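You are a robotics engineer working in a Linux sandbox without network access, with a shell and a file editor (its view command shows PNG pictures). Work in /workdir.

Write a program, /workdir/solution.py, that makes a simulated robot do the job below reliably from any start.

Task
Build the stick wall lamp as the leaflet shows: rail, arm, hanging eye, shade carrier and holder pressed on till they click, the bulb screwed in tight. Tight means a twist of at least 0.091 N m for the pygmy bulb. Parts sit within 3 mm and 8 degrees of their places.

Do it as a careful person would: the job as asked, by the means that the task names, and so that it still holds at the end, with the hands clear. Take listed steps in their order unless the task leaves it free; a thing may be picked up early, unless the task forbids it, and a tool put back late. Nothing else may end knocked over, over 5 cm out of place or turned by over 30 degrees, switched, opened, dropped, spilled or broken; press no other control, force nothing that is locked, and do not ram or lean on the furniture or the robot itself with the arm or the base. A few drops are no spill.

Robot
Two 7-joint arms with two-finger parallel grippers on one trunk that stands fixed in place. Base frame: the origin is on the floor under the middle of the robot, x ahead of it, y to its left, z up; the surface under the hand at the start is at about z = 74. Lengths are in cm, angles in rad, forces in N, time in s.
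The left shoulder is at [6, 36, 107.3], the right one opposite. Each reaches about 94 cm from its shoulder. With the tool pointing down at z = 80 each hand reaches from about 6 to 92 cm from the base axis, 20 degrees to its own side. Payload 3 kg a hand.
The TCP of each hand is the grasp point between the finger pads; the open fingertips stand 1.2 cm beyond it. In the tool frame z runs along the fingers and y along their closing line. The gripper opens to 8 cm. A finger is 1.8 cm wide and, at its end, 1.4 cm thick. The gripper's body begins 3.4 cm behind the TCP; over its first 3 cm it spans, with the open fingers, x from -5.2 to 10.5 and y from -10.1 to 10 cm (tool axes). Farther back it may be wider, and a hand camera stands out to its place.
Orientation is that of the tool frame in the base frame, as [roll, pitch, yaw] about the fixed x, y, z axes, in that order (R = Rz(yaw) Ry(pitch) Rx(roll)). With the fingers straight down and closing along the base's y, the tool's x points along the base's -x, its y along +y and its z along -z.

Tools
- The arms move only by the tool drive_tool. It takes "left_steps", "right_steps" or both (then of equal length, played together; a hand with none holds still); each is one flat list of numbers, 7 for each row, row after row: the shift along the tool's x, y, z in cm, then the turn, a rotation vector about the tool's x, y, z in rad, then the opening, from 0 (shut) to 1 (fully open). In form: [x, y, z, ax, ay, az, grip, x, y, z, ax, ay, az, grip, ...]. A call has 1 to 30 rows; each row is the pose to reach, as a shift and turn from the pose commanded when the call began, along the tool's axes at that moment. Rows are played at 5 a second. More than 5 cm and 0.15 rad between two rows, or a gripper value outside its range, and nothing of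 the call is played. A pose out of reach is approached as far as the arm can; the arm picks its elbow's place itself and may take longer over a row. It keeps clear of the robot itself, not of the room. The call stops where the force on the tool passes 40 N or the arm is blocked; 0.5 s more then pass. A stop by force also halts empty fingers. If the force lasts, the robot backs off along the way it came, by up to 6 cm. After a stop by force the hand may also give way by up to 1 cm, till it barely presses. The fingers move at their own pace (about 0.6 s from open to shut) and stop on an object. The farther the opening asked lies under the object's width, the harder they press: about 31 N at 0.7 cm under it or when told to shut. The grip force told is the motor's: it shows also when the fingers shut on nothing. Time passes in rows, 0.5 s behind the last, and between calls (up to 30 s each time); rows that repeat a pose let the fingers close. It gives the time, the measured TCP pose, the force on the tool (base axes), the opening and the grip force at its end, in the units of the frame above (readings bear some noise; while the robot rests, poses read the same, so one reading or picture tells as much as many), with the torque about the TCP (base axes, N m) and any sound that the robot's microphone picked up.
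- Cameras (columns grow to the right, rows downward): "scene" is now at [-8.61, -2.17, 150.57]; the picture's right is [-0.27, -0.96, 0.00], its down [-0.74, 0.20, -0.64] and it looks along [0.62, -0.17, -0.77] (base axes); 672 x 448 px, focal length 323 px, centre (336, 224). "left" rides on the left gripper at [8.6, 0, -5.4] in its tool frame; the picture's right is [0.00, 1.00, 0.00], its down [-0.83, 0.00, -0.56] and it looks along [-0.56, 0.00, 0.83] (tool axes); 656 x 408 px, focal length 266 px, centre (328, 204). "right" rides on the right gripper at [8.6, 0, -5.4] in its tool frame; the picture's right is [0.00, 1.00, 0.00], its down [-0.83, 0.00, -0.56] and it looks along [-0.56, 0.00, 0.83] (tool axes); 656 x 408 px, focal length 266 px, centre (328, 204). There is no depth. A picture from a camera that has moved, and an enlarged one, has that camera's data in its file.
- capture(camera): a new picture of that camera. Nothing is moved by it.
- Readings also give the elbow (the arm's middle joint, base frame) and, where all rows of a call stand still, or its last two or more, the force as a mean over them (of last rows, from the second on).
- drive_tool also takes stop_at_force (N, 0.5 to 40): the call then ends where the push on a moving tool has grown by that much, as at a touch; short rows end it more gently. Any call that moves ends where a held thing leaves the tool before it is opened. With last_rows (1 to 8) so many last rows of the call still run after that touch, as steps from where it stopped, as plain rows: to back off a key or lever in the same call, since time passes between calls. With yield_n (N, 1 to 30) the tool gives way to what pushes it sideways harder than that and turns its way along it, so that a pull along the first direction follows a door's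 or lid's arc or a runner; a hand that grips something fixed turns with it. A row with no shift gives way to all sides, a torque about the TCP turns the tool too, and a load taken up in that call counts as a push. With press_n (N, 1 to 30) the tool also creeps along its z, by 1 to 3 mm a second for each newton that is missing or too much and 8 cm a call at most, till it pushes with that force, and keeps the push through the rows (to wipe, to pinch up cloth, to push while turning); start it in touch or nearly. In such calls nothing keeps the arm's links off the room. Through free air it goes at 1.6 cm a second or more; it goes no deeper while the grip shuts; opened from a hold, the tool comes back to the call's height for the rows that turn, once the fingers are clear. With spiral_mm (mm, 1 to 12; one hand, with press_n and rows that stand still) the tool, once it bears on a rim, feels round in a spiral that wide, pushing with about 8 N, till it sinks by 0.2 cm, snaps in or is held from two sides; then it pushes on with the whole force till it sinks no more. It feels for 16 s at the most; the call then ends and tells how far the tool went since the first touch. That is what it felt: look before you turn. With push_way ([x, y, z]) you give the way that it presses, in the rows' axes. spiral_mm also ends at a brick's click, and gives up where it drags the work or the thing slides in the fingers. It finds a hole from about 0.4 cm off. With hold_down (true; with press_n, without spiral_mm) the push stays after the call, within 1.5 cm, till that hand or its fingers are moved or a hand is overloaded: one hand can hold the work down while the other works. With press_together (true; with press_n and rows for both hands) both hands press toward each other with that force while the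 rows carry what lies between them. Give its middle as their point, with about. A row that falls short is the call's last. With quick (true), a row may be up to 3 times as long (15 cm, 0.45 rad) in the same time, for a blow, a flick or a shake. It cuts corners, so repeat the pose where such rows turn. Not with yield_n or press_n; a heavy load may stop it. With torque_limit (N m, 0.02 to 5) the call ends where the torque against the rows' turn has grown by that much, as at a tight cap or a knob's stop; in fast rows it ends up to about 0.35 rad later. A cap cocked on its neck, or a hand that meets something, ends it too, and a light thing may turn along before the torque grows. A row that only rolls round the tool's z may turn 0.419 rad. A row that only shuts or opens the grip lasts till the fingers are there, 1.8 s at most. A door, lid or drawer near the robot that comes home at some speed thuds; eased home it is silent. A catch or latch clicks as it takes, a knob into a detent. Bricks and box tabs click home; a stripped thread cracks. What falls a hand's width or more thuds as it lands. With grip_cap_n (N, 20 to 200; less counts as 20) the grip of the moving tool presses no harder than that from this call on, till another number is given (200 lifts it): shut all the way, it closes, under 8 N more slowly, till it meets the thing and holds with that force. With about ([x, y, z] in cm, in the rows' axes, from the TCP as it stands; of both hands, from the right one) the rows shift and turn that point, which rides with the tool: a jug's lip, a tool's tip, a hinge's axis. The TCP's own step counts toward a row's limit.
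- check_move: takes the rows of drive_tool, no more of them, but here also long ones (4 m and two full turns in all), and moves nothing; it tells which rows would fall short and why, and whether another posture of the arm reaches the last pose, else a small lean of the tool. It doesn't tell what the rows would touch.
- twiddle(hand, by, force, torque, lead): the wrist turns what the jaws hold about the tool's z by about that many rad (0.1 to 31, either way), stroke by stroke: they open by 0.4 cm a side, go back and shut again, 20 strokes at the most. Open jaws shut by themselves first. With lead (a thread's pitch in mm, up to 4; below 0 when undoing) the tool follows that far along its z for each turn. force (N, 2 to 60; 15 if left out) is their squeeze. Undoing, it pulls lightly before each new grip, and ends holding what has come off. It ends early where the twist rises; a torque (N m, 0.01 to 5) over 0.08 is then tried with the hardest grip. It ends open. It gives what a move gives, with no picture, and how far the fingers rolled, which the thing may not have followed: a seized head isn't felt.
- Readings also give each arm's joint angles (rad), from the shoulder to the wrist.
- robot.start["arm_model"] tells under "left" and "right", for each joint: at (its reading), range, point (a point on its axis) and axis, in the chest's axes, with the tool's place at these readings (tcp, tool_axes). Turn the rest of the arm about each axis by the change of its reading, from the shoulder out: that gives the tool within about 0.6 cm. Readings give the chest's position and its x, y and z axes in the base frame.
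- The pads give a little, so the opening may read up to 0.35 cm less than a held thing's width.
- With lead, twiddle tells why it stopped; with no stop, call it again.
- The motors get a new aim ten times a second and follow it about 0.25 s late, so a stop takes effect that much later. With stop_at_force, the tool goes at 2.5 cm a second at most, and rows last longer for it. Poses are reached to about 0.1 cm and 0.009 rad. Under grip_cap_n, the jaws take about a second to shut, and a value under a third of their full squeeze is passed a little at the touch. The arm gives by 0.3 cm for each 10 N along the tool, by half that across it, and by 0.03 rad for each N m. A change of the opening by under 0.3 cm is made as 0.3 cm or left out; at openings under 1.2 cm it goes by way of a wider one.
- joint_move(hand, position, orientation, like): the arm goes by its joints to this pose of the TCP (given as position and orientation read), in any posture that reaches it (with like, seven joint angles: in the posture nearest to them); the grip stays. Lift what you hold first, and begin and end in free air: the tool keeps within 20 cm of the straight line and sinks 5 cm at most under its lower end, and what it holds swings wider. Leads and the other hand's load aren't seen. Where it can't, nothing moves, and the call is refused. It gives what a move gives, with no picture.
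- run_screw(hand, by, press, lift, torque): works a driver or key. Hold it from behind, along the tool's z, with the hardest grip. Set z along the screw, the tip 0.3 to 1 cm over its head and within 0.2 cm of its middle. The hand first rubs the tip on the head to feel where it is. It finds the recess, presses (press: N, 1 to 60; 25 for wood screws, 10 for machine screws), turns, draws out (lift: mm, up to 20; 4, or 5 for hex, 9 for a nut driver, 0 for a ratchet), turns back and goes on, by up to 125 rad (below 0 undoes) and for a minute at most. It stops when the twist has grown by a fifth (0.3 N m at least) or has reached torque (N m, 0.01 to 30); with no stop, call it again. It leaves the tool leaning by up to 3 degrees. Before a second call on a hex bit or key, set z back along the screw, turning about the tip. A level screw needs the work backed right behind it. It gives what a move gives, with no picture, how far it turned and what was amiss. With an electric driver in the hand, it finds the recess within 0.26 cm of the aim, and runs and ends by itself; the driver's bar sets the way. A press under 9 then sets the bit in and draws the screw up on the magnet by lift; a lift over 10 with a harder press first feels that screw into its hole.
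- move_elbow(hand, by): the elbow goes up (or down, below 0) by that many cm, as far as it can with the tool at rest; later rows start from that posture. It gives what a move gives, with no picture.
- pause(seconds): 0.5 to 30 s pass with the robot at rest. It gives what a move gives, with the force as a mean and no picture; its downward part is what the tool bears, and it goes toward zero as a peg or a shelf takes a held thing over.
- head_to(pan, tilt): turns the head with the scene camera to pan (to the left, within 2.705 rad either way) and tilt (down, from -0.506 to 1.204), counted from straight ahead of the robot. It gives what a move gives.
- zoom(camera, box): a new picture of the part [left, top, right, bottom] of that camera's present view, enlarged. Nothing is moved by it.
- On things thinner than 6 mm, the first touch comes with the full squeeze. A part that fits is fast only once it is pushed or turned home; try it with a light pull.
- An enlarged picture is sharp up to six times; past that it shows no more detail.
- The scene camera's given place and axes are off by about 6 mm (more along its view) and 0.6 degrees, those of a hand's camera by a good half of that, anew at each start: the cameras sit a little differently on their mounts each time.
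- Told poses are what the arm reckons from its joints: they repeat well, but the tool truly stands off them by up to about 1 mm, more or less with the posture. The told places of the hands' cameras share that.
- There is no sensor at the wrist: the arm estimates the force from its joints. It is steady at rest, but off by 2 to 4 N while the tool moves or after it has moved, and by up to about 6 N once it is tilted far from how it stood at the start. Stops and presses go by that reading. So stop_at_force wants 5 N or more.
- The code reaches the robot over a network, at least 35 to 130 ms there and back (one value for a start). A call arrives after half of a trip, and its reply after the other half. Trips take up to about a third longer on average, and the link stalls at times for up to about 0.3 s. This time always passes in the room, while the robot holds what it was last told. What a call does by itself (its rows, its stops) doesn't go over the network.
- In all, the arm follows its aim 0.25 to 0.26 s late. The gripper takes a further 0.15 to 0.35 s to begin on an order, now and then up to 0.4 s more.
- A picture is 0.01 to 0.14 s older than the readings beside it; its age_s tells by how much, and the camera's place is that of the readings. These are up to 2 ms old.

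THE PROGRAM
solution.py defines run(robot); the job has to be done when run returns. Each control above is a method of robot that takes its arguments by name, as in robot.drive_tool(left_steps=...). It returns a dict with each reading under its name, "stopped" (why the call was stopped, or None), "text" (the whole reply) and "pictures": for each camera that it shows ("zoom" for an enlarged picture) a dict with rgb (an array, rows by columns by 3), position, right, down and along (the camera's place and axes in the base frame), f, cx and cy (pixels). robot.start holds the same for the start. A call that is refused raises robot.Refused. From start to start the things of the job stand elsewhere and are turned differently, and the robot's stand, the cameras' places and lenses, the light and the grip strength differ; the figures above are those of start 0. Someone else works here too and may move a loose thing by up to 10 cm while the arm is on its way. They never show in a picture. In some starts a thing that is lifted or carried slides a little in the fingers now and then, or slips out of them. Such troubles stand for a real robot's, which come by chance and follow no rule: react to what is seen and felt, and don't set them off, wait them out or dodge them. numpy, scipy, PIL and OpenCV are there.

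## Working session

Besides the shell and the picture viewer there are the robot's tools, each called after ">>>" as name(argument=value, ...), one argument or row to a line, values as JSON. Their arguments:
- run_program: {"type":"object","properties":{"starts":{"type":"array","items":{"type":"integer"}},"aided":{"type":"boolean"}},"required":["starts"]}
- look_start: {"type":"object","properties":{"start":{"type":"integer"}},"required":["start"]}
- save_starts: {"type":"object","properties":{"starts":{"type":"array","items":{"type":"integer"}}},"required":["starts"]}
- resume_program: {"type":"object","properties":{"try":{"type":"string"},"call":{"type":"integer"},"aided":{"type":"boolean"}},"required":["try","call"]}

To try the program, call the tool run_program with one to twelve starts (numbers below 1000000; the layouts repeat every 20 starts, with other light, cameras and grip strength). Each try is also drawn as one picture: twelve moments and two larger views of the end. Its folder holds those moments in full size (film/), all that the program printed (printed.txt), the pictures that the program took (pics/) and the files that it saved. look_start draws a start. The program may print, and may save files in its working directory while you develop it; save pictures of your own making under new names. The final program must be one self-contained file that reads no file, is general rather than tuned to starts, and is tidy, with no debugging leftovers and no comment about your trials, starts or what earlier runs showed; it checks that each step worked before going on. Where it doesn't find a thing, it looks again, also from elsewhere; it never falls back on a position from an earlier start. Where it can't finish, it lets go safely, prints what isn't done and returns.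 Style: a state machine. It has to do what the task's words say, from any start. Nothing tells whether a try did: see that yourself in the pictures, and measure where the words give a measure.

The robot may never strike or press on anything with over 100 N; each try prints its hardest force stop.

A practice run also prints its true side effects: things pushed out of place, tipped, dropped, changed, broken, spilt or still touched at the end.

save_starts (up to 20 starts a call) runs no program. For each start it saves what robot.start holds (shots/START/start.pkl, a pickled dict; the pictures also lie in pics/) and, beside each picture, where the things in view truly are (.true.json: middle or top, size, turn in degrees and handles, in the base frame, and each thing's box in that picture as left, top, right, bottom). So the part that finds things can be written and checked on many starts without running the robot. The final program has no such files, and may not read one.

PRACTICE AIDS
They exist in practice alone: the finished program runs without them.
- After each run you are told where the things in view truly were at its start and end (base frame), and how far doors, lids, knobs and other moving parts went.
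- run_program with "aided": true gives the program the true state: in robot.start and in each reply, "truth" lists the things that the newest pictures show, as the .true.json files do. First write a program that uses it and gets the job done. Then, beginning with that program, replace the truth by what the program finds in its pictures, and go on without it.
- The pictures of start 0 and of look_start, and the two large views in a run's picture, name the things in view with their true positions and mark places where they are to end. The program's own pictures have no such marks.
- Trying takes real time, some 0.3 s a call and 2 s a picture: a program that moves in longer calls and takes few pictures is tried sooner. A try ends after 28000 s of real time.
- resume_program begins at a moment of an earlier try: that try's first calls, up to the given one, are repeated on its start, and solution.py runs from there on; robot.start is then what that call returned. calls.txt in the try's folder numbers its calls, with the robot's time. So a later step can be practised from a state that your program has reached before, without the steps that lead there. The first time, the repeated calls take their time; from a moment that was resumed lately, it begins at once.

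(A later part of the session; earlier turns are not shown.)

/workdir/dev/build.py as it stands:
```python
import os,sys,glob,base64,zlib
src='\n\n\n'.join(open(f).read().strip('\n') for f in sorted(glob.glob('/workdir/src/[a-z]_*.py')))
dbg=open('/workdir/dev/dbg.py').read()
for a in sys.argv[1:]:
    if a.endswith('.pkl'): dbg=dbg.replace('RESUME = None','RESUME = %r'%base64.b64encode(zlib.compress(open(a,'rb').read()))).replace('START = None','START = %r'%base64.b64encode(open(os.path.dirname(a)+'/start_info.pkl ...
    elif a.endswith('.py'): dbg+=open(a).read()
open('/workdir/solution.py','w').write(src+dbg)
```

```bash
cd /workdir && ls runs/053_start218/pics | sed -n 1,60p | tr '\n' ' '; grep -n "zoom" runs/053_start218/calls.txt | sed -n 1,30p | tr '\n' ';'; cat src/b_models.py
```

```text
000_left.json 000_left.png 000_right.json 000_right.png 000_scene.json 000_scene.png 001_scene.json 001_scene.png 010_left.json 010_left.png 015_left.json 015_left.png 020_left.json 020_left.png 025_left.json 025_left.png 035_right.json 035_right.png 041_right.json 041_right.png 046_right.json 046_right.png 052_right.json 052_right.png 065_zoom.json 065_zoom.png 077_zoom.json 077_zoom.png 078_zoom.json 078_zoom.png 091_zoom.json 091_zoom.png 092_zoom.json 092_zoom.png 1003_zoom.json 1003_zoom.png 1005_scene.json 1005_scene.png 1011_left.json 1011_left.png 1016_left.json 1016_left.png 1020_left.json 1020_left.png 1024_left.json 1024_left.png 1032_right.json 1032_right.png 1037_right.json 1037_right.png 1041_right.json 1041_right.png 1046_right.json 1046_right.png 104_zoom.json 104_zoom.png 1054_zoom.json 1054_zoom.png 1059_zoom.json 1059_zoom.png 53:53 98.9 s zoom;63:63 112.1 s zoom;64:64 112.2 s zoom;75:75 128.3 s zoom;76:76 128.5 s zoom;86:86 138.7 s zoom;148:148 230.1 s zoom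;153:153 235.8 s zoom;158:158 242.8 s zoom;163:163 248.9 s zoom;168:168 285.6 s zoom;173:173 291.3 s zoom;178:178 298.1 s zoom;183:183 304.1 s zoom;189:189 315.1 s zoom;194:194 320.8 s zoom;200:200 328.7 s zoom;206:206 336.2 s zoom;211:211 373.0 s zoom;216:216 378.6 s zoom;222:222 386.9 s zoom;228:228 394.5 s zoom;280:280 474.8 s zoom;285:285 480.5 s zoom;291:291 488.4 s zoom;297:297 495.8 s zoom;302:302 532.8 s zoom;307:307 538.4 s zoom;313:313 547.0 s zoom;319:319 554.7 s zoom;# ---------------------------------------------------------------------------- shapes

def box(x0, x1, y0, y1, z0, z1):
    return lattice((x0, x1), (y0, y1), (z0, z1)).astype(float)


def square(half, z0, z1):
    return box(-half, half, -half, half, z0, z1)


def arc(a, b, radius, start=0.0, end=2 * PI, n=33):
    t = np.linspace(start, end, n)
    return np.c_[a + radius * np.cos(t), b + radius * np.sin(t)]


def level(outline, z):
    return np.c_[np.asarray(outline, float), np.full(len(outline), z)]


def frame(x, half, z):
    return level([(x - half, -half), (x + half, -half), (x + half, half), (x - half, half),
                  (x - half, -half)], z)


def lathe(profile, x=0.0, n=32):
    return np.vstack([level(arc(x, 0, r, n=n + 1)[:-1], z) for r, z in profile])


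def slab(outline, y0, y1):
    """An outline in the xz plane, drawn out along y."""
    return np.array([(x, y, z) for x, z in outline for y in (y0, y1)], float)


def stick(a, b, y0, y1, radius=0.475):
    """A lolly stick with round ends about the points a and b of the xz plane."""
    t = np.arctan2(b[1] - a[1], b[0] - a[0])
    return slab(np.vstack([arc(*b, radius, t - PI / 2, t + PI / 2, 11),
                           arc(*a, radius, t + PI / 2, t + 3 * PI / 2, 11)]), y0, y1)


class Shape:
    """A union of convex solids, with the points on its edges that a camera can pick out.

    Marks are further lines on its surface, blanks are solids whose edges do not show, and
    glass hides nothing."""

    def __init__(self, solids=(), marks=(), blanks=(), glass=(), step=0.15):
        self.source = (solids, marks, blanks, glass)
        self.hulls = hulls = [ConvexHull(s) for s in (*glass, *solids, *blanks)]
        self.corners = [h.points[h.vertices] for h in hulls]
        self.planes = [np.unique(h.equations.round(5), axis=0) for h in hulls]
        self.opaque = self.planes[len(glass):]
        self.lows, self.highs = np.array([(h.min_bound, h.max_bound) for h in hulls]).transpose(1, 0, 2)
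        self.low, self.high = self.lows.min(0), self.highs.max(0)
        self.middle = (self.low + self.high) / 2
        self.radius = np.linalg.norm(np.vstack(self.corners) - self.middle, axis=1).max()
        rows = [np.zeros((0, 13))]
        for k, hull in enumerate(hulls[:len(glass) + len(solids)]):
            edges = np.vstack([self._samples(*e, step) for e in self._edges(hull)])
            at, n1, n2 = edges[:, :3], edges[:, 6:9], edges[:, 9:12]
            filled = sum(self.holds(at + 0.02 * unit(way), skip=k).astype(int)
                         for way in (n1 - n2, n2 - n1, n1 + n2))
            rows.append(edges[filled % 2 == 0])
        for line in marks:
            rows += [self._samples(a, b, np.zeros(3), np.zeros(3), step)
                     for a, b in zip(line[:-1], line[1:])]
        rows = np.vstack(rows)
        self.at, self.along, self.n1, self.n2 = (rows[:, i:i + 3] for i in (0, 3, 6, 9))
        self.length = rows[:, 12]
        self.sharp = (self.n1 * self.n2).sum(1) < 0.85

    def bounds(self, margin=0.0):
        return box(*np.c_[self.low - margin, self.high + margin].ravel())

    @staticmethod
    def _edges(hull):
        for i, j in itertools.product(range(len(hull.simplices)), range(3)):
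            other = hull.neighbors[i, j]
            n1, n2 = hull.equations[i, :3], hull.equations[other, :3]
            if other > i and n1 @ n2 < 0.9999:
                yield (*hull.points[np.delete(hull.simplices[i], j)], n1, n2)

    @staticmethod
    def _samples(a, b, n1, n2, step):
        length = np.linalg.norm(b - a)
        n = max(1, round(length / step))
        at = a + np.outer((np.arange(n) + 0.5) / n, b - a)
        return np.c_[at, np.tile(np.r_[unit(b - a), n1, n2, length / n], (n, 1))]

    @cached_property
    def wire(self):
        """Points along the edges of all its solids."""
        lines = [np.linspace(a, b, 2 + min(50, int(np.linalg.norm(b - a) / 0.4)))
                 for hull in self.hulls for a, b, _, _ in self._edges(hull)]
        points = np.vstack(self.corners + lines)
        return points[np.unique((points / 0.25).round(), axis=0, return_index=True)[1]]

    def _distance(self, points, k):
        far = np.linalg.norm(np.maximum(np.maximum(self.lows[k] - points, points - self.highs[k]), 0), axis=1)
        near = (points @ self.planes[k][:, :3].T + self.planes[k][:, 3]).max(1)
        return np.where(far > 0, np.maximum(far, near), near)

    def distance(self, points, skip=None):
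        """A lower bound of the distance to the surface; below zero inside."""
        return np.min([np.full(len(points), np.inf) if k == skip else self._distance(points, k)
                       for k in range(len(self.hulls))], axis=0)

    def nearest(self, points, limit):
        """The least distance of the points, or the limit if that is less."""
        def about(low, high):
            return points[((points > low - limit) & (points < high + limit)).all(1)]

        points = about(self.low, self.high)
        if len(points):
            for k in np.nonzero(((self.lows - limit < points.max(0)) & (self.highs + limit > points.min(0))).all(1))[0]:
                limit = self._distance(about(self.lows[k], self.highs[k]), k).min(initial=limit)
        return limit

    def holds(self, points, skip=None):
        return self.distance(points, skip) < 0

    def hides(self, points, eye):
        """Which of the points this shape hides from the eye."""
        rays = eye - points
        first = 0.04 / np.linalg.norm(rays, axis=1)
        hidden = np.zeros(len(points), bool)
        for planes in self.opaque:
            height = points @ planes[:, :3].T + planes[:, 3] + 0.012
            rate = rays @ planes[:, :3].T
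            t = -height / np.where(np.abs(rate) < 1e-9, 1e-9, rate)
            enter = np.maximum(np.where(rate <= -1e-9, t, -np.inf).max(1), first)
            leave = np.minimum(np.where(rate > -1e-9, t, np.inf).min(1), 1.0)
            hidden |= enter < leave
        return hidden

    def outline(self, eye):
        """Indices of the creases and contours that face the eye."""
        rays = eye - self.at
        a, b = (rays * self.n1).sum(1), (rays * self.n2).sum(1)
        return np.nonzero(np.where(self.sharp, np.maximum(a, b) >= 0, a * b < 0))[0]


def plate_shape():
    def wall(x0, x1, inner, outer):
        lip = inner + 0.13 * np.sign(outer - inner)
        return np.vstack([box(x0, x1, inner, outer, 0.6, 1.07), box(x0, x1, lip, outer, 1.2, 1.2)])

    solids = [lathe([(0.25, 0.6), (0.25, 1.3), (0.14, 1.45)], x, 16) for x in (-5.8, 3.2)]
    solids.append(np.vstack([square(0.25, 0.6, 1.35), square(0.13, 1.5, 1.5)]) + (-9.8, 0, 0))
    for side in (1, -1):
        solids += [wall(-8.85, -3.11, 1.43 * side, 1.76 * side),
                   wall(-8.85, -4.65, 0.96 * side, 0.62 * side),
                   box(-8.85, -8.54, 0.96 * side, 1.43 * side, 0.6, 1.19),
                   box(-3.46, -3.11, 1.05 * side, 1.43 * side, 0.6, 1.19)]
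    ends = [level([(x, -5.1), (x, 5.1)], 0.6) for x in (-10.65, 10.65)]
    return Shape(solids, ends, [box(-10.65, 10.65, -5.55, 5.55, 0, 0.6)])


def rail_shape(*stand):
    left = np.vstack([arc(-5.225, 0.475, 0.475, PI / 2, 3 * PI / 2, 11),
                      [(-3.21, 0), (-3.21, 0.85), (-3.31, 0.95)]])
    right = np.vstack([arc(5.225, 0.475, 0.475, -PI / 2, PI / 2, 11),
                       [(-2.19, 0), (-2.19, 0.85), (-2.09, 0.95)]])
    holes = [frame(x, 0.29, z) for x in (-4.5, 4.5) for z in (0, 0.95)]
    return Shape([slab(left, -0.5, 0.5), slab(right, -0.5, 0.5), box(-3.21, -2.19, -0.5, 0.5, 0, 0.65), *stand],
                 holes)


def brace_shape(*stand):
    return Shape([box(-2.5, 2.5, -0.19, 0.19, 0, 0.95), box(1.55, 2.5, -0.19, 0.19, 0.95, 5.8),
                  stick((-1.84, 0.8), (1.97, 6.0), -0.19, 0.19, 0.465), *stand])


def arm_shape(*stand):
    leg = np.vstack([arc(0, 0.475, 0.475, PI, 2 * PI, 11), [(0.475, 10.6), (-0.475, 10.6)]])
    tenon = np.vstack([box(-0.475, 0.475, -0.5, 0.5, 0.6, 11.68), box(-0.35, 0.35, -0.5, 0.5, 11.79, 11.79)])
    return Shape([slab(leg, 0.54, 0.93), slab(leg, -0.54, -0.93), tenon, *stand])


def eye_shape(*stand):
    ring = [level(arc(-2.05, 0, r, 0.45, 2 * PI - 0.45), 0.11) for r in (0.93, 0.72)]
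    return Shape([square(0.59, 0, 1.18), box(-1.25, -0.59, -0.39, 0.39, 0, 0.2), *stand],
                 [frame(0, 0.29, 1.18), frame(0, 0.29, 0), *ring],
                 [lathe([(0.9, 0.05), (0.9, 0.1)], -2.05, 12)], step=0.08)


def carrier_shape(*stand):
    ring = lathe([(2.44, 1.64), (2.44, 2.35), (2.2, 2.65)])
    return Shape([square(0.93, 0, 1.24), square(2.89, 1.24, 1.64), ring, *stand], [frame(0, 1.04, 2.65)])


def holder_shape(*stand):
    foot = np.vstack([square(0.775, 0, 0), square(0.895, 0.12, 0.9)])
    barrel = lathe([(1.5, 0.9), (1.5, 4.22), (1.4, 4.3)])
    return Shape([foot, barrel, *stand], [level(arc(0, 0, 0.9), 4.3)])


def bulb_shape(*stand):
    thread = lathe([(0.28, 0), (0.66, 0.5), (0.66, 1.6)], n=24)
    cap = lathe([(0.66, 1.6), (0.78, 1.85), (0.78, 2.3)], n=24)
    glass = lathe([(0.72, 2.3), (1.0, 3.0), (1.22, 3.7), (1.28, 4.5), (1.16, 5.3), (0.85, 5.9),
                   (0.38, 6.32), (0.05, 6.43)], n=24)
    return Shape([thread, cap, *stand], glass=[glass])


def shade_shape(*stand):
    slat = stick((0, 0.47), (0, 10.92), 2.62, 2.8, 0.47)
    return Shape([*(apply(flat(0, 0, 0, k * PI / 8), slat) for k in range(16)), *stand], step=0.3)


def palm_boxes():
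    """The palm, camera and wrist in the tool frame."""
    sizes = [(-2.3, 2.3, -10.1, 10.1, -11, -3.4), (-5.2, -2.3, -1.8, 1.8, -8.4, -4.4),
             (2.3, 8.0, -1.5, 1.5, -10.0, -6.5), (7.4, 11.0, -1.5, 1.5, -8.5, -4.9),
             (-4.5, 4.5, -4.5, 4.5, -29, -11), (-3, 3, -9, -4.5, -15, -11)]
    return [box(*size) for size in sizes]


def finger_boxes(gap):
    return [box(-half, half, side * gap / 2, side * (gap / 2 + thick), z0, z1)
            for side in (1, -1) for half, thick, z0, z1 in ((0.92, 1.42, -0.8, 1.2), (1.1, 2.3, -3.4, -0.8))]


PALM = Shape(blanks=palm_boxes())


@lru_cache(64)
def fingers_shape(gap):
    return Shape(blanks=finger_boxes(gap))


@lru_cache(64)
def hand_shape(gap):
    return Shape(blanks=palm_boxes() + finger_boxes(gap))


@dataclass(eq=False)
class Kind:
    """What is known of a part beforehand.  Its own frame has its origin in the middle of its foot."""
    name: str
    build: object            # makes its shape
    stand: tuple = ()        # solids of the stand that it is kept on
    stand_z: float = 0.0     # height of its foot when on the stand
    turns: int = 1           # it is the same after this share of a full turn
    headings: int = 1        # headings that its rough outline does not tell apart
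    sides: int = 2           # directions from which the fingers can close on it to fit it
    grips: tuple = ()        # where they do so, the best place first
    width: float = 0.0       # their gap on it
    lean: float = 0.45       # how far they may lean
    room: float = 1.0        # how much farther they open on each side
    squeeze: float = 200     # limit of the grip force
    entry: float = 0.0       # its way from the first possible touch to its place
    hover: float = 1.0       # how far over that touch it is brought in
    clicks: bool = False
    sight: float = 3.0       # radius of the region about its foot that shows the fit
    rests: tuple = ()        # its directions that may point up once it has fallen
    pinches: tuple = ()      # ways to hold it then: middle, closing line (None across a round axis) and gap

    def __post_init__(self):
        self.shape = self.build()
        self.stored = self.build(*self.stand) if self.stand else self.shape
        self.round = self.sides > 4


PLATE = Kind("back plate", plate_shape)
RAIL = Kind(
    "rail", rail_shape, [box(x - 0.3, x + 0.3, -1.2, 1.2, -0.8, 0) for x in (-3.2, 3.2)], 0.8, headings=2,
    grips=[(0, 0, 1.45), (0, 0, 1.7), (1.4, 0, 1.45), (2.6, 0, 1.45)], width=0.95, entry=0.85, clicks=True, sight=6.0,
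    rests=(Z, -Z, Y, -Y), pinches=[((x, 0, 0.475), line, 0.93) for x in (-4.6, -1, 1, 3, 4.6) for line in (Y, Z)])
BRACE = Kind(
    "brace", brace_shape, [box(-2.96, 2.96, -0.62, 0.62, 0, 0.8)], headings=2,
    grips=[(1.6, 0, 6.0), (-0.4, 0, 3.4)], width=0.35, lean=0.9, room=0.42, entry=0.6, sight=4.0,
    rests=(Y, -Y, Z, -X, (0.81, 0, -0.59), (0, 0.4, 0.92), (0, -0.4, 0.92)),
    pinches=[((0, 0, 0.5), X, 4.95), ((1.97, 0, 3.23), Z, 6.42), ((0.72, 0, 1.3), (0.807, 0, -0.591), 4.38),
             ((-1.6, 0, 0.8), Y, 0.35), ((2.0, 0, 0.6), Y, 0.35), ((1.8, 0, 5.4), Y, 0.35)])
ARM = Kind(
    "arm", arm_shape, [box(-1.1, 1.1, -1.57, 1.57, 0, 2.4)], turns=2,
    grips=[(0, 0, 9.8)], width=1.82, entry=6.45, clicks=True, sight=7.0, rests=(X, Y, Z, -Z),
    pinches=[((0, 0, z), line, gap) for z in (1.2, 3.5, 6, 9.5) for line, gap in ((Y, 1.82), (X, 0.91))])
EYE = Kind(
    "hanging eye", eye_shape, [square(0.21, 0, 0.7)], headings=10,
    grips=[(-0.25, 0, 1.55), (0.1, 0, 1.8)], width=1.12, room=0.7, entry=0.9, clicks=True, rests=(Z, -Z, Y, -Y, -X),
    pinches=[((0, 0, 0.6), Y, 1.12), ((0, 0, 0.6), Z, 1.12), ((-2.1, 0, 0.1), Y, 1.8), ((-2.3, 0, 0.1), Z, 0.17)])
CARRIER = Kind(
    "shade carrier", carrier_shape, [square(0.45, 0, 1.0)], turns=4, sides=4,
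    grips=[(0, 0, 1.8), (0, 0, 2.2)], width=5.71, lean=0.75, entry=1.2, clicks=True, sight=4.5,
    rests=(Z, -Z, (0.54, 0, 0.84), X),
    pinches=[((0, 0, z), line, gap) for z, gap in ((1.44, 5.71), (0.6, 1.82)) for line in (X, Y)])
HOLDER = Kind(
    "holder", holder_shape, [square(1.65, -0.1, 0.9)], 0.1, turns=4, sides=16,
    grips=[(0, 0, 3.3), (0, 0, 3.9)], width=2.9, lean=1.05, entry=0.95, clicks=True, sight=4.0, rests=(Z, -Z, X, X + Y),
    pinches=[((0, 0, 1.5), None, 2.9), ((0, 0, 3.3), None, 2.9), ((0, 0, 0.4), X, 1.76), ((0, 0, 0.4), Y, 1.76)])
BULB = Kind(
    "bulb", bulb_shape, [lathe([(1.5, 0), (1.5, 1.7)], n=24)], turns=16, sides=16,
    grips=[(0, 0, 4.4)], width=2.45, lean=0, squeeze=20, entry=1.65, rests=(Z, (0.99, 0, 0.156)),
    pinches=[((0, 0, 1.5), None, 1.42), ((0, 0, 4.4), None, 2.45)])
SHADE = Kind(
    "shade", shade_shape, [lathe([(2.25, 0), (2.25, 0.6)])], turns=16, sides=16,
    grips=[(0, 0, 9.6)], width=5.6, squeeze=20, entry=1.0, hover=9.3, sight=5.0, rests=(Z, X),
    pinches=[((0, 0, z), None, 5.6) for z in (1.8, 5.7, 9.6)])

# The leaflet's steps: each part with its place on the back plate.
STEPS = [(RAIL, (-1.3, 0, 0.6)), (BRACE, (-6.0, 1.2, 0.6)), (BRACE, (-6.0, -1.2, 0.6)),
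         (ARM, (-4.0, 0, 0.65)), (EYE, (-9.8, 0, 0.6)), (CARRIER, (-4.0, 0, 11.25)),
         (HOLDER, (-4.0, 0, 12.95)), (BULB, (-4.0, 0, 15.6)), (SHADE, (-4.0, 0, 12.89))]
```

View /workdir/runs/053_start218/film.png

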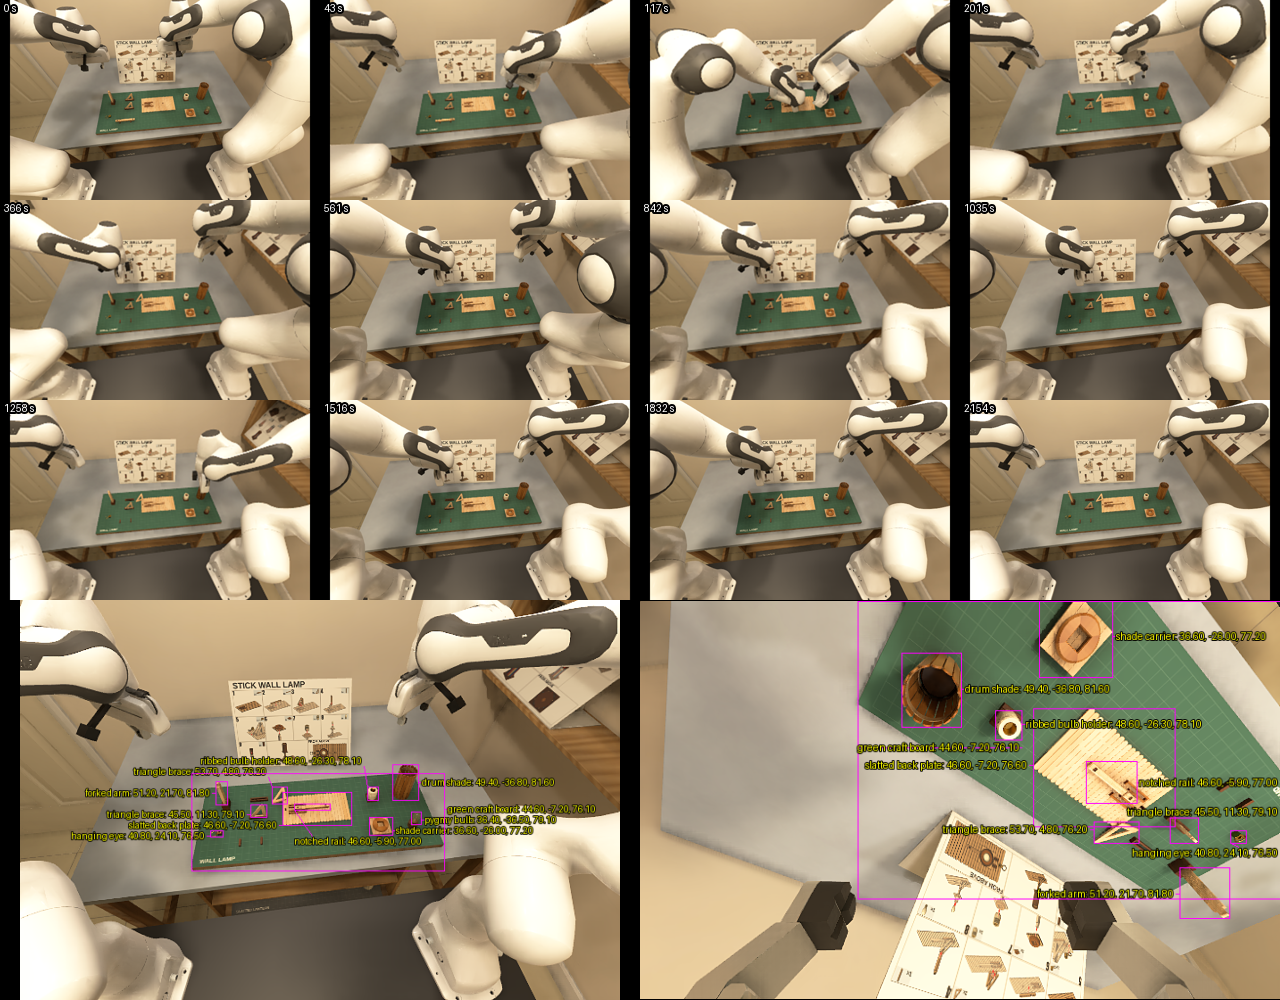

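```bash
cd /workdir && python3 - <<'E'
import glob,cv2,numpy as np,re
fs=sorted(glob.glob('runs/053_start218/pics/*zoom.png'),key=lambda f:int(re.findall(r'/(\d+)_',f)[-1]))
print([f.split('/')[-1] for f in fs[:24]])
ims=[cv2.imread(f) for f in fs[14:22]]
cv2.imwrite('dev/m.png',np.vstack([np.hstack(ims[i:i+2]) for i in range(0,8,2)]))
E
sed -n 80,100p runs/053_start218/calls.txt; cat src/d_fallen.py; cat dev/x7.py dev/x9.py
```

```text
['065_zoom.png', '077_zoom.png', '078_zoom.png', '091_zoom.png', '092_zoom.png', '104_zoom.png', '173_zoom.png', '179_zoom.png', '185_zoom.png', '190_zoom.png', '196_zoom.png', '201_zoom.png', '207_zoom.png', '212_zoom.png', '219_zoom.png', '224_zoom.png', '230_zoom.png', '237_zoom.png', '243_zoom.png', '248_zoom.png', '255_zoom.png', '261_zoom.png', '316_zoom.png', '321_zoom.png']
80 133.3 s drive_tool
81 133.6 s check_move
82 134.8 s drive_tool
83 137.2 s drive_tool
84 137.4 s check_move
85 138.6 s pause
86 138.7 s zoom
87 139.9 s drive_tool
88 142.4 s drive_tool
89 143.8 s drive_tool
90 145.4 s drive_tool
91 145.7 s check_move
92 146.0 s check_move
93 147.0 s drive_tool
94 148.8 s drive_tool
95 150.0 s pause
96 150.2 s capture
97 150.4 s check_move
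98 152.4 s drive_tool
99 155.2 s drive_tool
100 155.5 s check_move
# ---------------------------------------------------------------------------- parts that lie any way up

FREE_PLAY = (1, 1, 1, 0.3, 0.3, 0.3)


def oddness(views, bodies, plate):
    """Points on the board, the plate and the table, and a map of where something shows that is none of the bodies."""
    xs, ys = span(BOARD[0] + 14, 0.4), span(BOARD[1] + 12, 0.4)
    points = lattice(xs, ys, [0.0])
    outside = (np.abs(points[:, :2]) - BOARD).max(1)
    off_plate = (np.abs(apply(inverse(plate), points)[:, :2]) - PLATE.shape.high[:2]).max(1)
    points[:, 2] = np.select([outside > 0, off_plate < 0], [-BOARD_THICKNESS, 0.6], 0)
    slab = [apply(plate, PLATE.shape.source[2][0])]
    solids = [apply(body.pose, c) for body in bodies for c in body.shape.corners if np.ptp(c[:, 1]) < 10]
    total, count = np.zeros(len(points)), np.zeros(len(points))
    for view in views:
        def at(image, shift=(0, 0, 0)):
            grid = view.project(points + shift)[0].reshape(len(xs), -1, 2)
            return view.sample(image.astype(np.float32), grid).ravel()

        pixels, depth = view.project(points)
        known = view.shows(pixels) & (depth > 3) & (depth < 50) & (at(view.covered(solids, 3)) < 0.5)
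        for blocker in view.blockers:
            known &= ~blocker.shape.hides(*(apply(inverse(blocker.pose), p) for p in (points, view.camera[:3, 3])))
        light = np.log(cv2.GaussianBlur(view.rgb.mean(2), (0, 0), 0.8) + 20)
        along, across = (np.abs(at(light, 0.2 * way) - at(light, -0.2 * way)) for way in (plate[:3, 1], plate[:3, 0]))
        bare = (outside < -0.4) & (at(view.covered(slab, 3)) < 0.5)
        odd = np.select([bare, off_plate < -0.7, outside > 2.0],
                        [1 - at(view.green(), 0.3 * Z), np.clip(along / 0.12 - 0.3, 0, 1),
                         0.7 * np.clip(np.hypot(along, across) / 0.15 - 0.3, 0, 1)], np.nan)
        known &= ~np.isnan(odd)
        total[known] += odd[known]
        count[known] += 1
    return points, ndimage.gaussian_filter((total / np.maximum(count, 2)).reshape(len(xs), -1), 1.0) ** 2


def odd_spots(points, odd, radius, near, keep=5):
    """The places where a thing of this size is most likely, if it was last seen near a point."""
    merit = ndimage.gaussian_filter(odd, radius).ravel()
    merit *= (points[:, 1] < BOARD[1] + 7) / (1 + (np.linalg.norm(points[:, :2] - near[:2], axis=1) / 20) ** 2)
    picture_of('odd', odd)
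    spots = []
    for _ in range(keep):
        spots.append(points[merit.argmax()])
        merit[np.linalg.norm(points - spots[-1], axis=1) < max(4.0, radius)] = 0
    return spots


def best_twin(views, body, fixed):
    """The best fit among the poses in which the body fills nearly the same box; one back on its stand is likelier."""
    def merit(fit):
        return fit.evidence * (1.2 if any(apart(fit.pose, other.pose)[0] < 0.5 for other in fixed) else 1)

    shape = body.shape
    size, middle = shape.high - shape.low, pose(shape.middle)
    trials = [Body(shape, body.pose @ middle @ pose(turn=turn.as_rotvec()) @ inverse(middle), FREE_PLAY)
              for turn in Rotation.create_group("O") if np.abs(np.abs(turn.apply(size)) - size).max() < 0.2]
    return max((locate(views, trial, (*0.06 * size, 0, 0, 0), fixed) for trial in trials), key=merit)


def overlaps(body, others):
    """Whether the body would sink into the ground, lie inside other things or be one of them.

    Empty stands may take it in."""
    shape = body.shape
    core = apply(body.pose, [(c + 2 * corners.mean(0)) / 3 for corners in shape.corners for c in corners])
    inside = np.zeros(len(core), bool)
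    for other in others:
        if len(other.shape.at):
            inside |= other.shape.distance(apply(inverse(other.pose), core)) < -0.05
            offset = apply(other.pose, other.shape.middle) - apply(body.pose, shape.middle)
            inside |= abs(other.shape.radius - shape.radius) < 0.5 and np.linalg.norm(offset) < 1.5
    return inside.mean() > 0.3 or GROUND.nearest(apply(body.pose, shape.wire), 0.1) < -0.4


def find_fallen(views, kind, spot, reach, fixed):
    """The best fit of a part that lies about a spot: its place and turn first, then its height and lean.

    Seen from above, the place does not hang on the height; a part that stands shows better from the sides."""
    def steepness(view):
        eye = view.camera[:3, 3]
        hidden = any(b.shape.hides(*(apply(inverse(b.pose), p) for p in ([spot + 3 * Z], eye)))[0] for b in fixed)
        return unit(eye - spot)[2] - hidden

    shape, top = kind.shape, max(views, key=steepness)
    outlines = []
    for up in kind.rests:
        rest = aligning(up, Z) @ pose(-shape.middle)
        rest = raised(rest, -apply(rest, np.vstack(shape.corners))[:, 2].min())
        stands = apply(rest, shape.wire)[:, 2].max() > 4
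        for some, heights, slack in [([top], [0], 0.2), (views, [0, 0.5], 0.25)][:2 if stands else 1]:
            shifts = lattice(span(reach, 1.25 * slack), span(reach, 1.25 * slack), heights, *[[0]] * 3)
            found = []
            for yaw in np.linspace(0, 2 * PI, int(2.6 * shape.radius / slack), endpoint=False):
                found += search(some, Body(shape, flat(*spot, yaw) @ rest, axes=pose(spot)), shifts, slack, keep=2)
            outlines += sorted(found, key=lambda outline: -outline[0])[:12]
    step = 0.4 / shape.radius
    leans = lattice([0], [0], span(1.25, 0.25), span(0.4, step), span(0.4, step), [0])
    starts = []
    for _, at in outlines:
        middle = apply(at, shape.middle)
        sight = pose(middle) @ aligning(Z, top.camera[:3, 3] - middle)
        starts += search(views, Body(shape, at, axes=sight), leans, 0.2, fixed, keep=1)
    fits = [Body(shape, at, FREE_PLAY) for _, at in sorted(starts, key=lambda start: -start[0])]
    fits = [fit for fit in fits if not overlaps(fit, fixed)][:16]
    for fit in fits:
        refine(views, [fit], fixed, (0.35, 0.25, 0.15, 0.1, 0.06))
    fits = sorted((fit for fit in fits if not overlaps(fit, fixed)), key=lambda fit: -fit.evidence)[:4]
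    fits += [locate(views, fit, (0.3,) * 3 + (0.45 / shape.radius,) * 3, fixed) for fit in fits]
    return max((fit for fit in fits if not overlaps(fit, fixed)), key=lambda fit: fit.evidence, default=None)



# ---- practice only: lets chosen parts fall once, to exercise the recovery
DROPS = 3; SEED = 2
_play0 = Hand.play
_D = {}
def _play(self, steps, **o):
    if 'rng' not in _D:
        _D['rng'] = np.random.default_rng(int(abs(self.mount[:3, 3].sum() + self.board[:3, 3].sum()) * 1e4) + SEED)
        _D['todo'] = set(map(int, _D['rng'].choice(9, DROPS, replace=False))) if isinstance(DROPS, int) else set(DROPS)
        print('DROPS', [STEPS[k][0].name for k in sorted(_D['todo'])])
    rng = _D['rng']
    if self.load and _STATE[0] == 'carry' and self.scene.undone[0] in _D['todo']:
        at = inverse(self.board) @ self.aim @ from_vector(steps[-1]) @ self.load.pose
        last = np.linalg.norm((at - self.scene.home)[:2, 3]) < 1
        if last or rng.random() < 0.5:
            _D['todo'].discard(self.scene.undone[0])
            _play0(self, steps[:1 + int(rng.random() * 0.8 * len(steps))], **o)
            self.scene.last_seen, self.load = self.held[:3, 3], None
            self.set_gap(self.gap + 0.8); self.link.settle()
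            print('FORCED', self.scene.kind.name, self.scene.last_seen, 'call', _CALLS[0])
            raise Trouble('dropped on purpose')
    return _play0(self, steps, **o)
Hand.play = _play

# ---- practice only: lets chosen parts fall once, to exercise the recovery
DROPS = (3, 6, 8); SEED = 5
_play0 = Hand.play
_D = {}
def _play(self, steps, **o):
    if 'rng' not in _D:
        _D['rng'] = np.random.default_rng(int(abs(self.mount[:3, 3].sum() + self.board[:3, 3].sum()) * 1e4) + SEED)
        _D['todo'] = set(map(int, _D['rng'].choice(9, DROPS, replace=False))) if isinstance(DROPS, int) else set(DROPS)
        print('DROPS', [STEPS[k][0].name for k in sorted(_D['todo'])])
    rng = _D['rng']
    if self.load and _STATE[0] == 'carry' and self.scene.undone[0] in _D['todo']:
        at = inverse(self.board) @ self.aim @ from_vector(steps[-1]) @ self.load.pose
        last = np.linalg.norm((at - self.scene.home)[:2, 3]) < 1
        if last or rng.random() < 0.5:
            _D['todo'].discard(self.scene.undone[0])
            _play0(self, steps[:1 + int(rng.random() * 0.8 * len(steps))], **o)
            self.scene.last_seen, self.load = self.held[:3, 3], None
            self.set_gap(self.gap + 0.8); self.link.settle()
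            print('FORCED', self.scene.kind.name, self.scene.last_seen, 'call', _CALLS[0])
            raise Trouble('dropped on purpose')
    return _play0(self, steps, **o)
Hand.play = _play
```

View /workdir/dev/m.png

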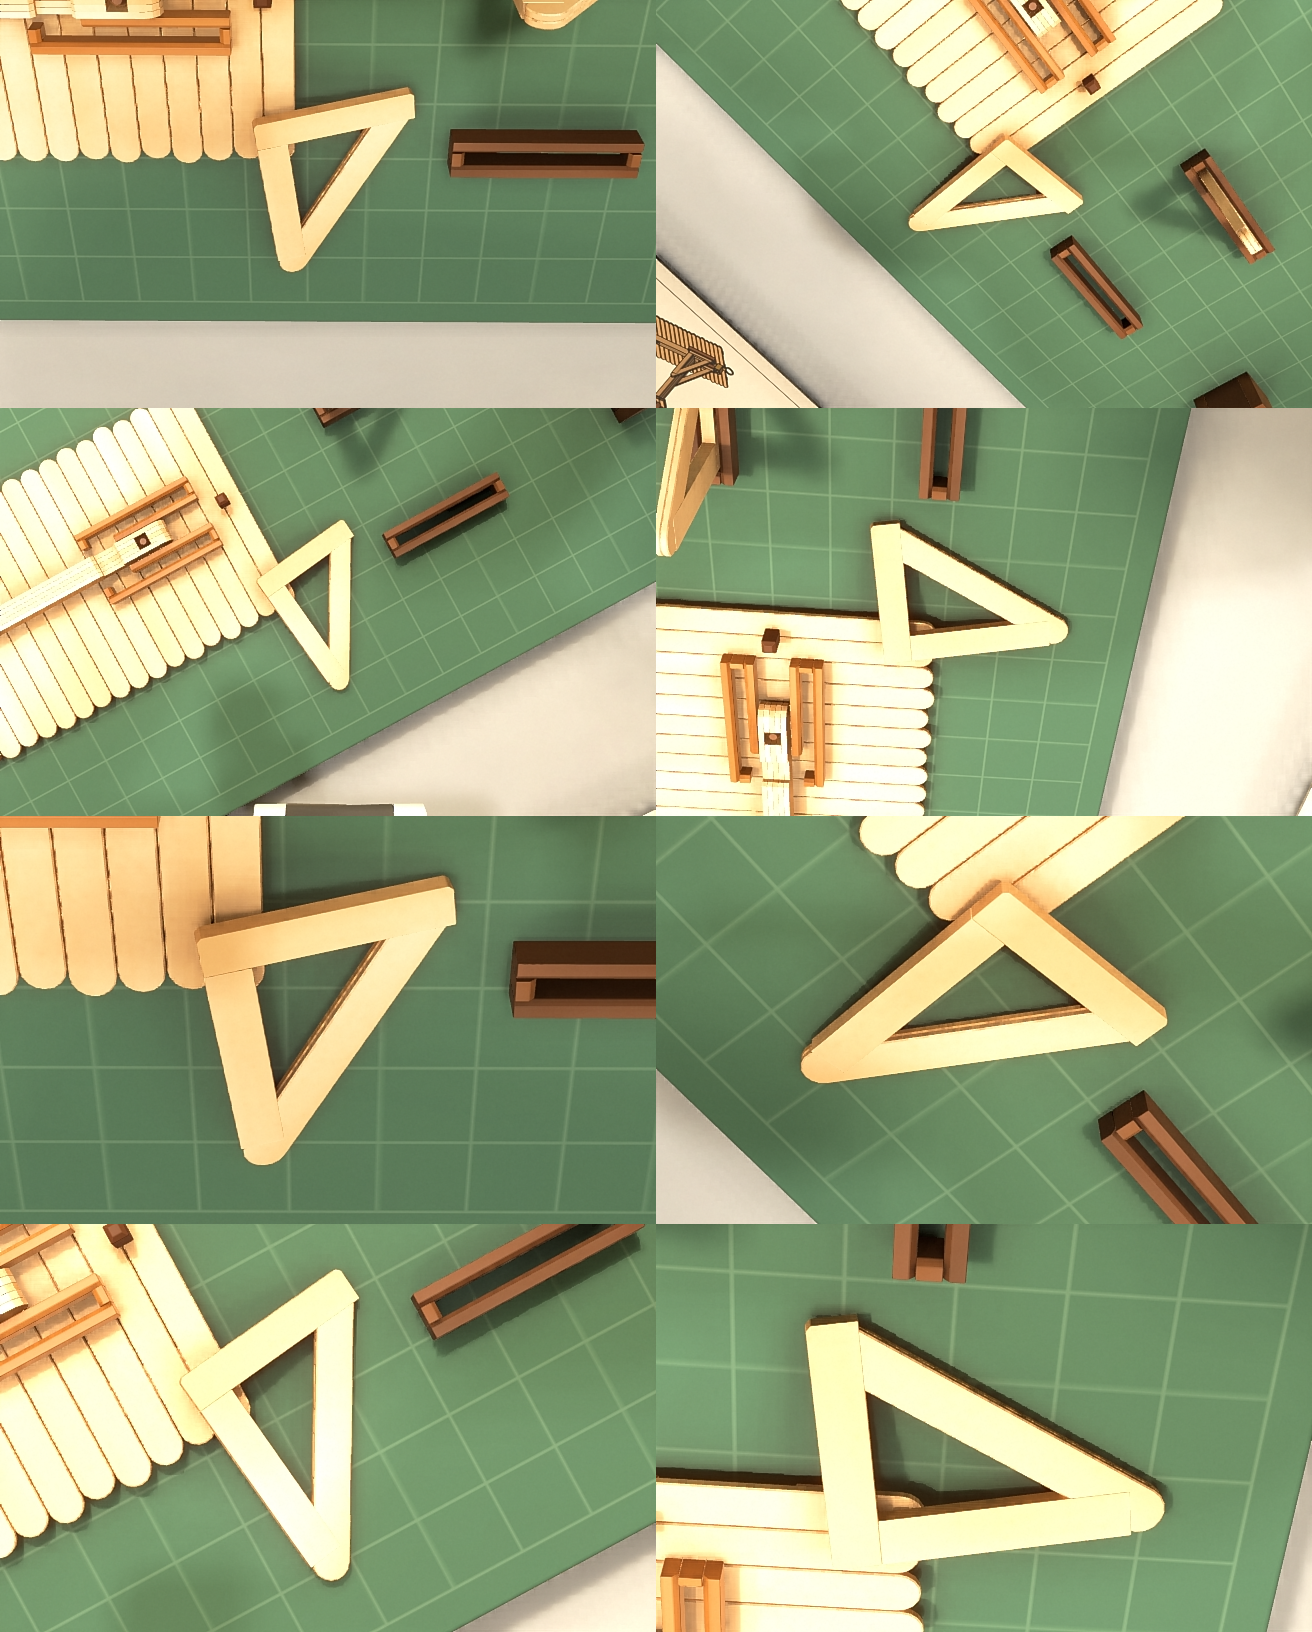

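```bash
cd /workdir && cat > dev/x11.py <<'E'

PATIENCE = 1
E
python3 dev/build.py dev/x11.py; cat dev/lib.py | head -60; cat dev/t41.py | head -60
```

```text
import numpy as np, pickle
from scipy.spatial.transform import Rotation as Rot
np.set_printoptions(precision=3,suppress=True,linewidth=160)
def rpy(o): return Rot.from_euler('xyz',o).as_matrix()
def Rz(a): return Rot.from_euler('z',a).as_matrix()
def Ry(a): return Rot.from_euler('y',a).as_matrix()
def Rx(a): return Rot.from_euler('x',a).as_matrix()
DOWN=np.diag([-1.,1,-1])
CAM=np.array([8.6,0,-5.4]); 
CAMR=np.array([[0,1,0],[-0.827,0,-0.562],[-0.562,0,0.827]]).T
class Bot:
    def __init__(s,robot):
        s.r=robot; s.last=robot.start; s.grip={'left':1.,'right':1.}
        s.log=[]
    def pose(s,h):
        return np.array(s.last[h+'_position'],float), rpy(s.last[h+'_orientation'])
    def note(s,r):
        if 'left_position' in r: s.last=r
        return r
    def go(s,h,p,R=None,grip=None,step=4.0,astep=0.13,hold=0,**kw):
        p0,R0=s.pose(h)
        if R is None: R=R0
        if grip is not None: s.grip[h]=grip
        d=R0.T@(np.array(p,float)-p0); w=Rot.from_matrix(R0.T@R).as_rotvec()
        n=int(max(1,np.ceil(np.linalg.norm(d)/step),np.ceil(np.linalg.norm(w)/astep)))
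        if n+hold>30:
            s.go(h,p0+R0@d/2,R0@Rot.from_rotvec(w/2).as_matrix(),grip,step,astep,0,**kw)
            return s.go(h,p,R,grip,step,astep,hold,**kw)
        rows=[]
        for i in list(range(1,n+1))+[n]*hold: rows+=list(d*i/n)+list(w*i/n)+[s.grip[h]]
        r=s.note(s.r.drive_tool(**{h+'_steps':[float(x) for x in rows]},**kw))
        p1,R1=s.pose(h)
        print('go',h,np.array(p,float),'err',p1-p,Rot.from_matrix(R1@R.T).as_rotvec(),'F',r[h+'_force'],'gap',r[h+'_finger_gap'],'stop',r['stopped'], 't',r['t'])
        return r
    def look(s,h,target,dist,yaw=0,pitch=0):
        R=Rz(yaw)@Ry(pitch)@DOWN
        al=R@CAMR[:,2]
        c=np.array(target,float)-al*dist
        return s.go(h,c-R@CAM,R)
    def zoom_at(s,cam,pic,P,half):
        d=np.array(P,float)-pic['position']; z=d@pic['along']
        u=pic['cx']+pic['f']*(d@pic['right'])/z; v=pic['cy']+pic['f']*(d@pic['down'])/z
        H,W=pic['rgb'].shape[:2]
        hw=pic['f']*half/z; hh=hw*H/W
        return s.r.zoom(camera=cam,box=[int(max(0,u-hw)),int(max(0,v-hh)),int(min(W,u+hw)),int(min(H,v+hh))])['pictures']['zoom']
def TT(R=np.eye(3),p=(0,0,0)):
    M=np.eye(4);M[:3,:3]=R;M[:3,3]=p;return M
def ex(x): return TT(Rot.from_rotvec(x[3:6]).as_matrix(),x[:3])
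B0=TT(Rz(np.radians(-92.)),[50.9,-13.5,75.9])
BB={'left':B0@np.linalg.inv(ex(np.array([0.105,0.112,0.003,0.0004,-0.0005,0.0075]))),'right':B0@np.linalg.inv(ex(np.array([0.055,0.099,-0.136,0.0007,0.0007,0.0074])))}
class Bot2(Bot):
    def bgo(s,h,p,yaw,pitch=0,n=1,**kw):
        B=BB[h]
        for i in range(n):
            r=s.go(h,B[:3,:3]@np.array(p,float)+B[:3,3],B[:3,:3]@Rz(yaw)@Ry(pitch)@DOWN,**kw)
        return r
    def where(s,h):
        p,R=s.pose(h);B=BB[h]
        return B[:3,:3].T@(p-B[:3,3])
    def rows(s,h,rows,**kw):
exec(open('/workdir/dev/fl.py').read())
D=pickle.load(open('dev/holder.pkl','rb'))
def load(d):
    V=[View(v,v['C'],[Body(Shape(*s),p) for s,p in v['bl']]) for v in d['views']]
    return V,Body(Shape(*d['lamp'][0]),d['lamp'][1])
def fit0(d,V,lamp,shape,spin=0.001):
    tool,held=d['tool'],d['held']
    axes = axes_at(tool[:3, 3], tool[:3, 1], held[:3, 2])
    b=locate(V,Body(shape,held,(1,.1,1,.01,.3,spin),axes),(0.6,0.2,0.6,0,.12,0),[lamp])
    V[1].play=(0.05, 0.05, 0.05, 0.002, 0.002, 0.002); refine(V,[b],[lamp],(0.1,0.07,0.05)); V[1].play=(0,)*6
    return b
if __name__=='__main__' and len(sys.argv)==1:
  ims=[]
  for d in D[:16:2]+D[5:7]+D[14:16]:
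    V,lamp=load(d); b=fit0(d,V,lamp,HOLDER.shape)
    v=V[1]; c=v.project(apply(b.pose,[(0,0,.5)]))[0][0]; sc=v.f/v.project(apply(b.pose,[(0,0,.5)]))[1][0]
    k=110/sc; M=np.array([[k,0,240-k*c[0]],[0,k,130-k*c[1]]]); M[:,2]+=(k-1)*.5
    im=cv2.warpAffine(v.rgb,M,(480,260),flags=cv2.INTER_CUBIC).clip(0,255)
    m=im[100:160,180:300].mean(); im=((im-m)*2.2+130).clip(0,255).astype(np.uint8)
    for p in v.project(apply(b.pose,square(.9,0,.9)))[0]: cv2.circle(im,tuple(int(x) for x in (k*(p-c)+(240,130))*16),30,(255,0,0),-1,cv2.LINE_AA,4)
    ims.append(np.ascontiguousarray(im[::-1,::-1])); print(d['run'],sc)
  put(ims,'a.png',4)
```

>>> run_program(
  starts=[218],
  aided=true,
)

```text
start 218: the program ran to its end; ended at 816 s after 512 calls; force stops 0; side effects: none; picture: runs/054_start218/film.png
truly, at the start (base frame, cm): slatted back plate middle [46.6, -7.2, 76.6], turned -91.0 degrees; triangle brace middle [45.5, 11.3, 79.1], turned -91.0 degrees; triangle brace middle [52.5, 11.1, 79.1], turned -91.0 degrees; drum shade middle [49.4, -36.8, 81.6], turned -91.0 degrees; notched rail middle [36.5, 13.5, 77.2], turned -91.0 degrees; forked arm middle [51.2, 21.7, 81.8], turned -91.0 degrees; hanging eye middle [40.8, 24.1, 76.5], turned -91.0 degrees; shade carrier middle [36.6, -26.0, 77.2], turned -91.0 degrees; ribbed bulb holder middle [48.6, -26.3, 78.1], turned -91.0 degrees; pygmy bulb middle [36.4, -36.5, 79.1], turned -91.0 degrees; stick wall lamp leaflet middle [78.5, -2.8, 87.3], turned -95.0 degrees; green craft board middle [44.6, -7.2, 76.1], turned -91.0 degrees
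truly, at the end (base frame, cm): slatted back plate middle [46.6, -7.1, 76.6], turned -92.0 degrees; triangle brace middle [45.5, -1.1, 79.7], turned -92.0 degrees; triangle brace middle [47.9, -1.2, 79.7], turned -91.0 degrees; drum shade middle [46.7, -3.1, 94.5], turned -92.0 degrees; notched rail middle [46.6, -5.8, 77.0], turned -92.0 degrees; forked arm middle [46.7, -3.1, 82.5], turned -91.0 degrees; hanging eye middle [46.9, 3.9, 77.1], turned -91.0 degrees; shade carrier middle [46.7, -3.1, 88.5], turned -92.0 degrees; ribbed bulb holder middle [46.7, -3.1, 91.1], turned -92.0 degrees; green craft board middle [44.6, -7.2, 76.1], turned -91.0 degrees
.719  1.894  0.059 -2.159] 0.0 2.5
measure: slid [-0.053  0.022 -0.1   -0.005  0.005  0.003] sup 0.72/213 lamp [-0.111  1.961  0.056 -0.     0.    -0.002] sup 0.58/168
off [-0.053 -0.045 10.356  0.006 -0.011 -0.005]
measure: slid [ 0.051 -0.001  0.072  0.001 -0.005 -0.006] sup 0.81/183 lamp [-0.085  1.951  0.047 -0.    -0.001 -0.004] sup 0.72/116
off [ 0.026 -0.034  1.927 -0.005  0.     0.011]
in [-0.077 -0.012 -0.003 -0.005  0.     0.002] [-1.5, -0.5, 4.8] 5
inspect (array([-0.077,  0.013, -0.004,  0.   ,  0.006, -0.002]), '0.81/189') lamp [-0.081  1.977 -0.004] 0.70
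unwind left [ 1.37  -0.337 -0.572  2.71   1.887  0.021 -2.171] 0.0 2.5
inspect (array([-0.012,  0.007, -0.016, -0.001,  0.002, -0.002]), '0.83/40') (array([ 0.011,  0.047, -0.011,  0.132, -0.006, -0.002]), '0.81/55') lamp [-0.108  1.979 -0.002] 0.71
straighten [-5.766 -0.04   5.611 -2.496 -0.001 -1.904]
inspect (array([-0.012, -0.023, -0.01 , -0.   ,  0.001,  0.002]), '0.85/39') (array([-0.015,  0.028, -0.033, -0.   ,  0.001, -0.002]), '0.79/58') lamp [-0.153  1.979 -0.002] 0.73
The lamp is built.
--------------------------------------------------------------------------------------------------------------------------------------------------------------------------------------------------------------------------------------------------------------------------------------------------------------------------------------------------------------------------------------------------------------------------------------------------------------------------------------------------------------------------------------------------------------------------------------------------------------------------------------------------------------------------------------------------------------------------------------------------------------------------------------------------------------------------------------------------------------------------------------------------------------------------------------------------------------------------------------------------------------------------------------------------------------------------------------------------------------------------------------------------------------------------------------------------------------------------------------------------------------------------------------------------------------------------------------------------------------------------------------------------------------------------------------------------------
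real time 633 cpu 90
```

```bash
cd /workdir && ls runs/054_start218/st_* | head -20; grep -n -A8 "slipped" runs/054_start218/printed.txt | cut -c1-220 | head -30; cat dev/fl.py | head -40; cat dev/x10.py
```

```text
runs/054_start218/st_000_0_survey.pkl
runs/054_start218/st_043_0_approach.pkl
runs/054_start218/st_053_0_pick.pkl
runs/054_start218/st_057_0_carry.pkl
runs/054_start218/st_061_0_align.pkl
runs/054_start218/st_065_0_insert.pkl
runs/054_start218/st_066_0_press.pkl
runs/054_start218/st_071_0_release.pkl
runs/054_start218/st_076_1_approach.pkl
runs/054_start218/st_086_1_pick.pkl
runs/054_start218/st_090_1_carry.pkl
runs/054_start218/st_095_1_align.pkl
runs/054_start218/st_099_1_insert.pkl
runs/054_start218/st_101_1_release.pkl
runs/054_start218/st_103_2_review.pkl
runs/054_start218/st_109_2_approach.pkl
runs/054_start218/st_118_2_pick.pkl
runs/054_start218/st_122_2_carry.pkl
runs/054_start218/st_127_2_align.pkl
runs/054_start218/st_131_2_insert.pkl
exec(open('/workdir/dev/tl.py').read())
_d=open('/workdir/dev/dbg.py').read()
import pickle
exec(_d[_d.index('_KINDS ='):_d.index('_TRUE =')])
def log(*a): print(*a)
def views_of(f):
    return [View(d,d['C'],[Body(Shape(*s),p) for s,p in d['bl']]) for d in pickle.load(open(f,'rb'))]
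def meta(run):
    _U.seen={}
    return _U(open(glob.glob(run+'/meta.pkl')[0],'rb')).load()
def show(*a): pass
def dump(*a): pass
def picture_of(*a): pass
class _L:
    def __init__(s,st): s.readings=st
def state(f,s=None):
    import re
    s=int(re.search(r'start(\d+)',f).group(1)) if s is None else s
    st=pickle.load(open('/workdir/shots/%d/start.pkl'%(s%20),'rb')); l=_L(st)
    H=[Hand(l,x,None) for x in ('left','right')]; H[0].partner,H[1].partner=H[1],H[0]
    _U.seen={}; _U.hands=H
    d=_U(open(f,'rb')).load(); job=Job.__new__(Job); job.__dict__.update(d['job']); job.hands=H; job.link=l
    for h,v in zip(H,d['hands']):
        h.__dict__.update(v); h.scene=job.scene
        st[h.side+'_position']=h.aim[:3,3]; st[h.side+'_orientation']=Rotation.from_matrix(h.aim[:3,:3]).as_euler('xyz'); st[h.side+'_finger_gap']=max(h.opening,job.plan.pick.grasp.width if h.load else 0)
    return job

def replay(f):
    """A job whose link serves the pictures that the run took after this state."""
    import re,json,os
    from PIL import Image
    job=state(f); run=os.path.dirname(f); n=int(re.search(r'st_(\d+)_',f).group(1))
    calls=[l.split() for l in open(run+'/calls.txt') if l[0].isdigit()]
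    shots=[int(c[0]) for c in calls if c[-1] in('zoom','capture')]
    files=sorted(glob.glob(run+'/pics/*.png'),key=lambda p:int(os.path.basename(p).split('_')[0]))
    files=[p for p in files if not os.path.basename(p).startswith('000')]
    if len(files)!=len(shots): raise KeyError((len(files),len(shots)))
    todo=[p for c,p in zip(shots,files) if c>n]
    def pic(p): return dict(json.load(open(p[:-3]+'json')),rgb=np.array(Image.open(p).convert('RGB')))
    def look_at(points):

_pick0 = Job.pick
def _pick(self):
    print('STOP before pick'); return None
Job.pick = _pick
```

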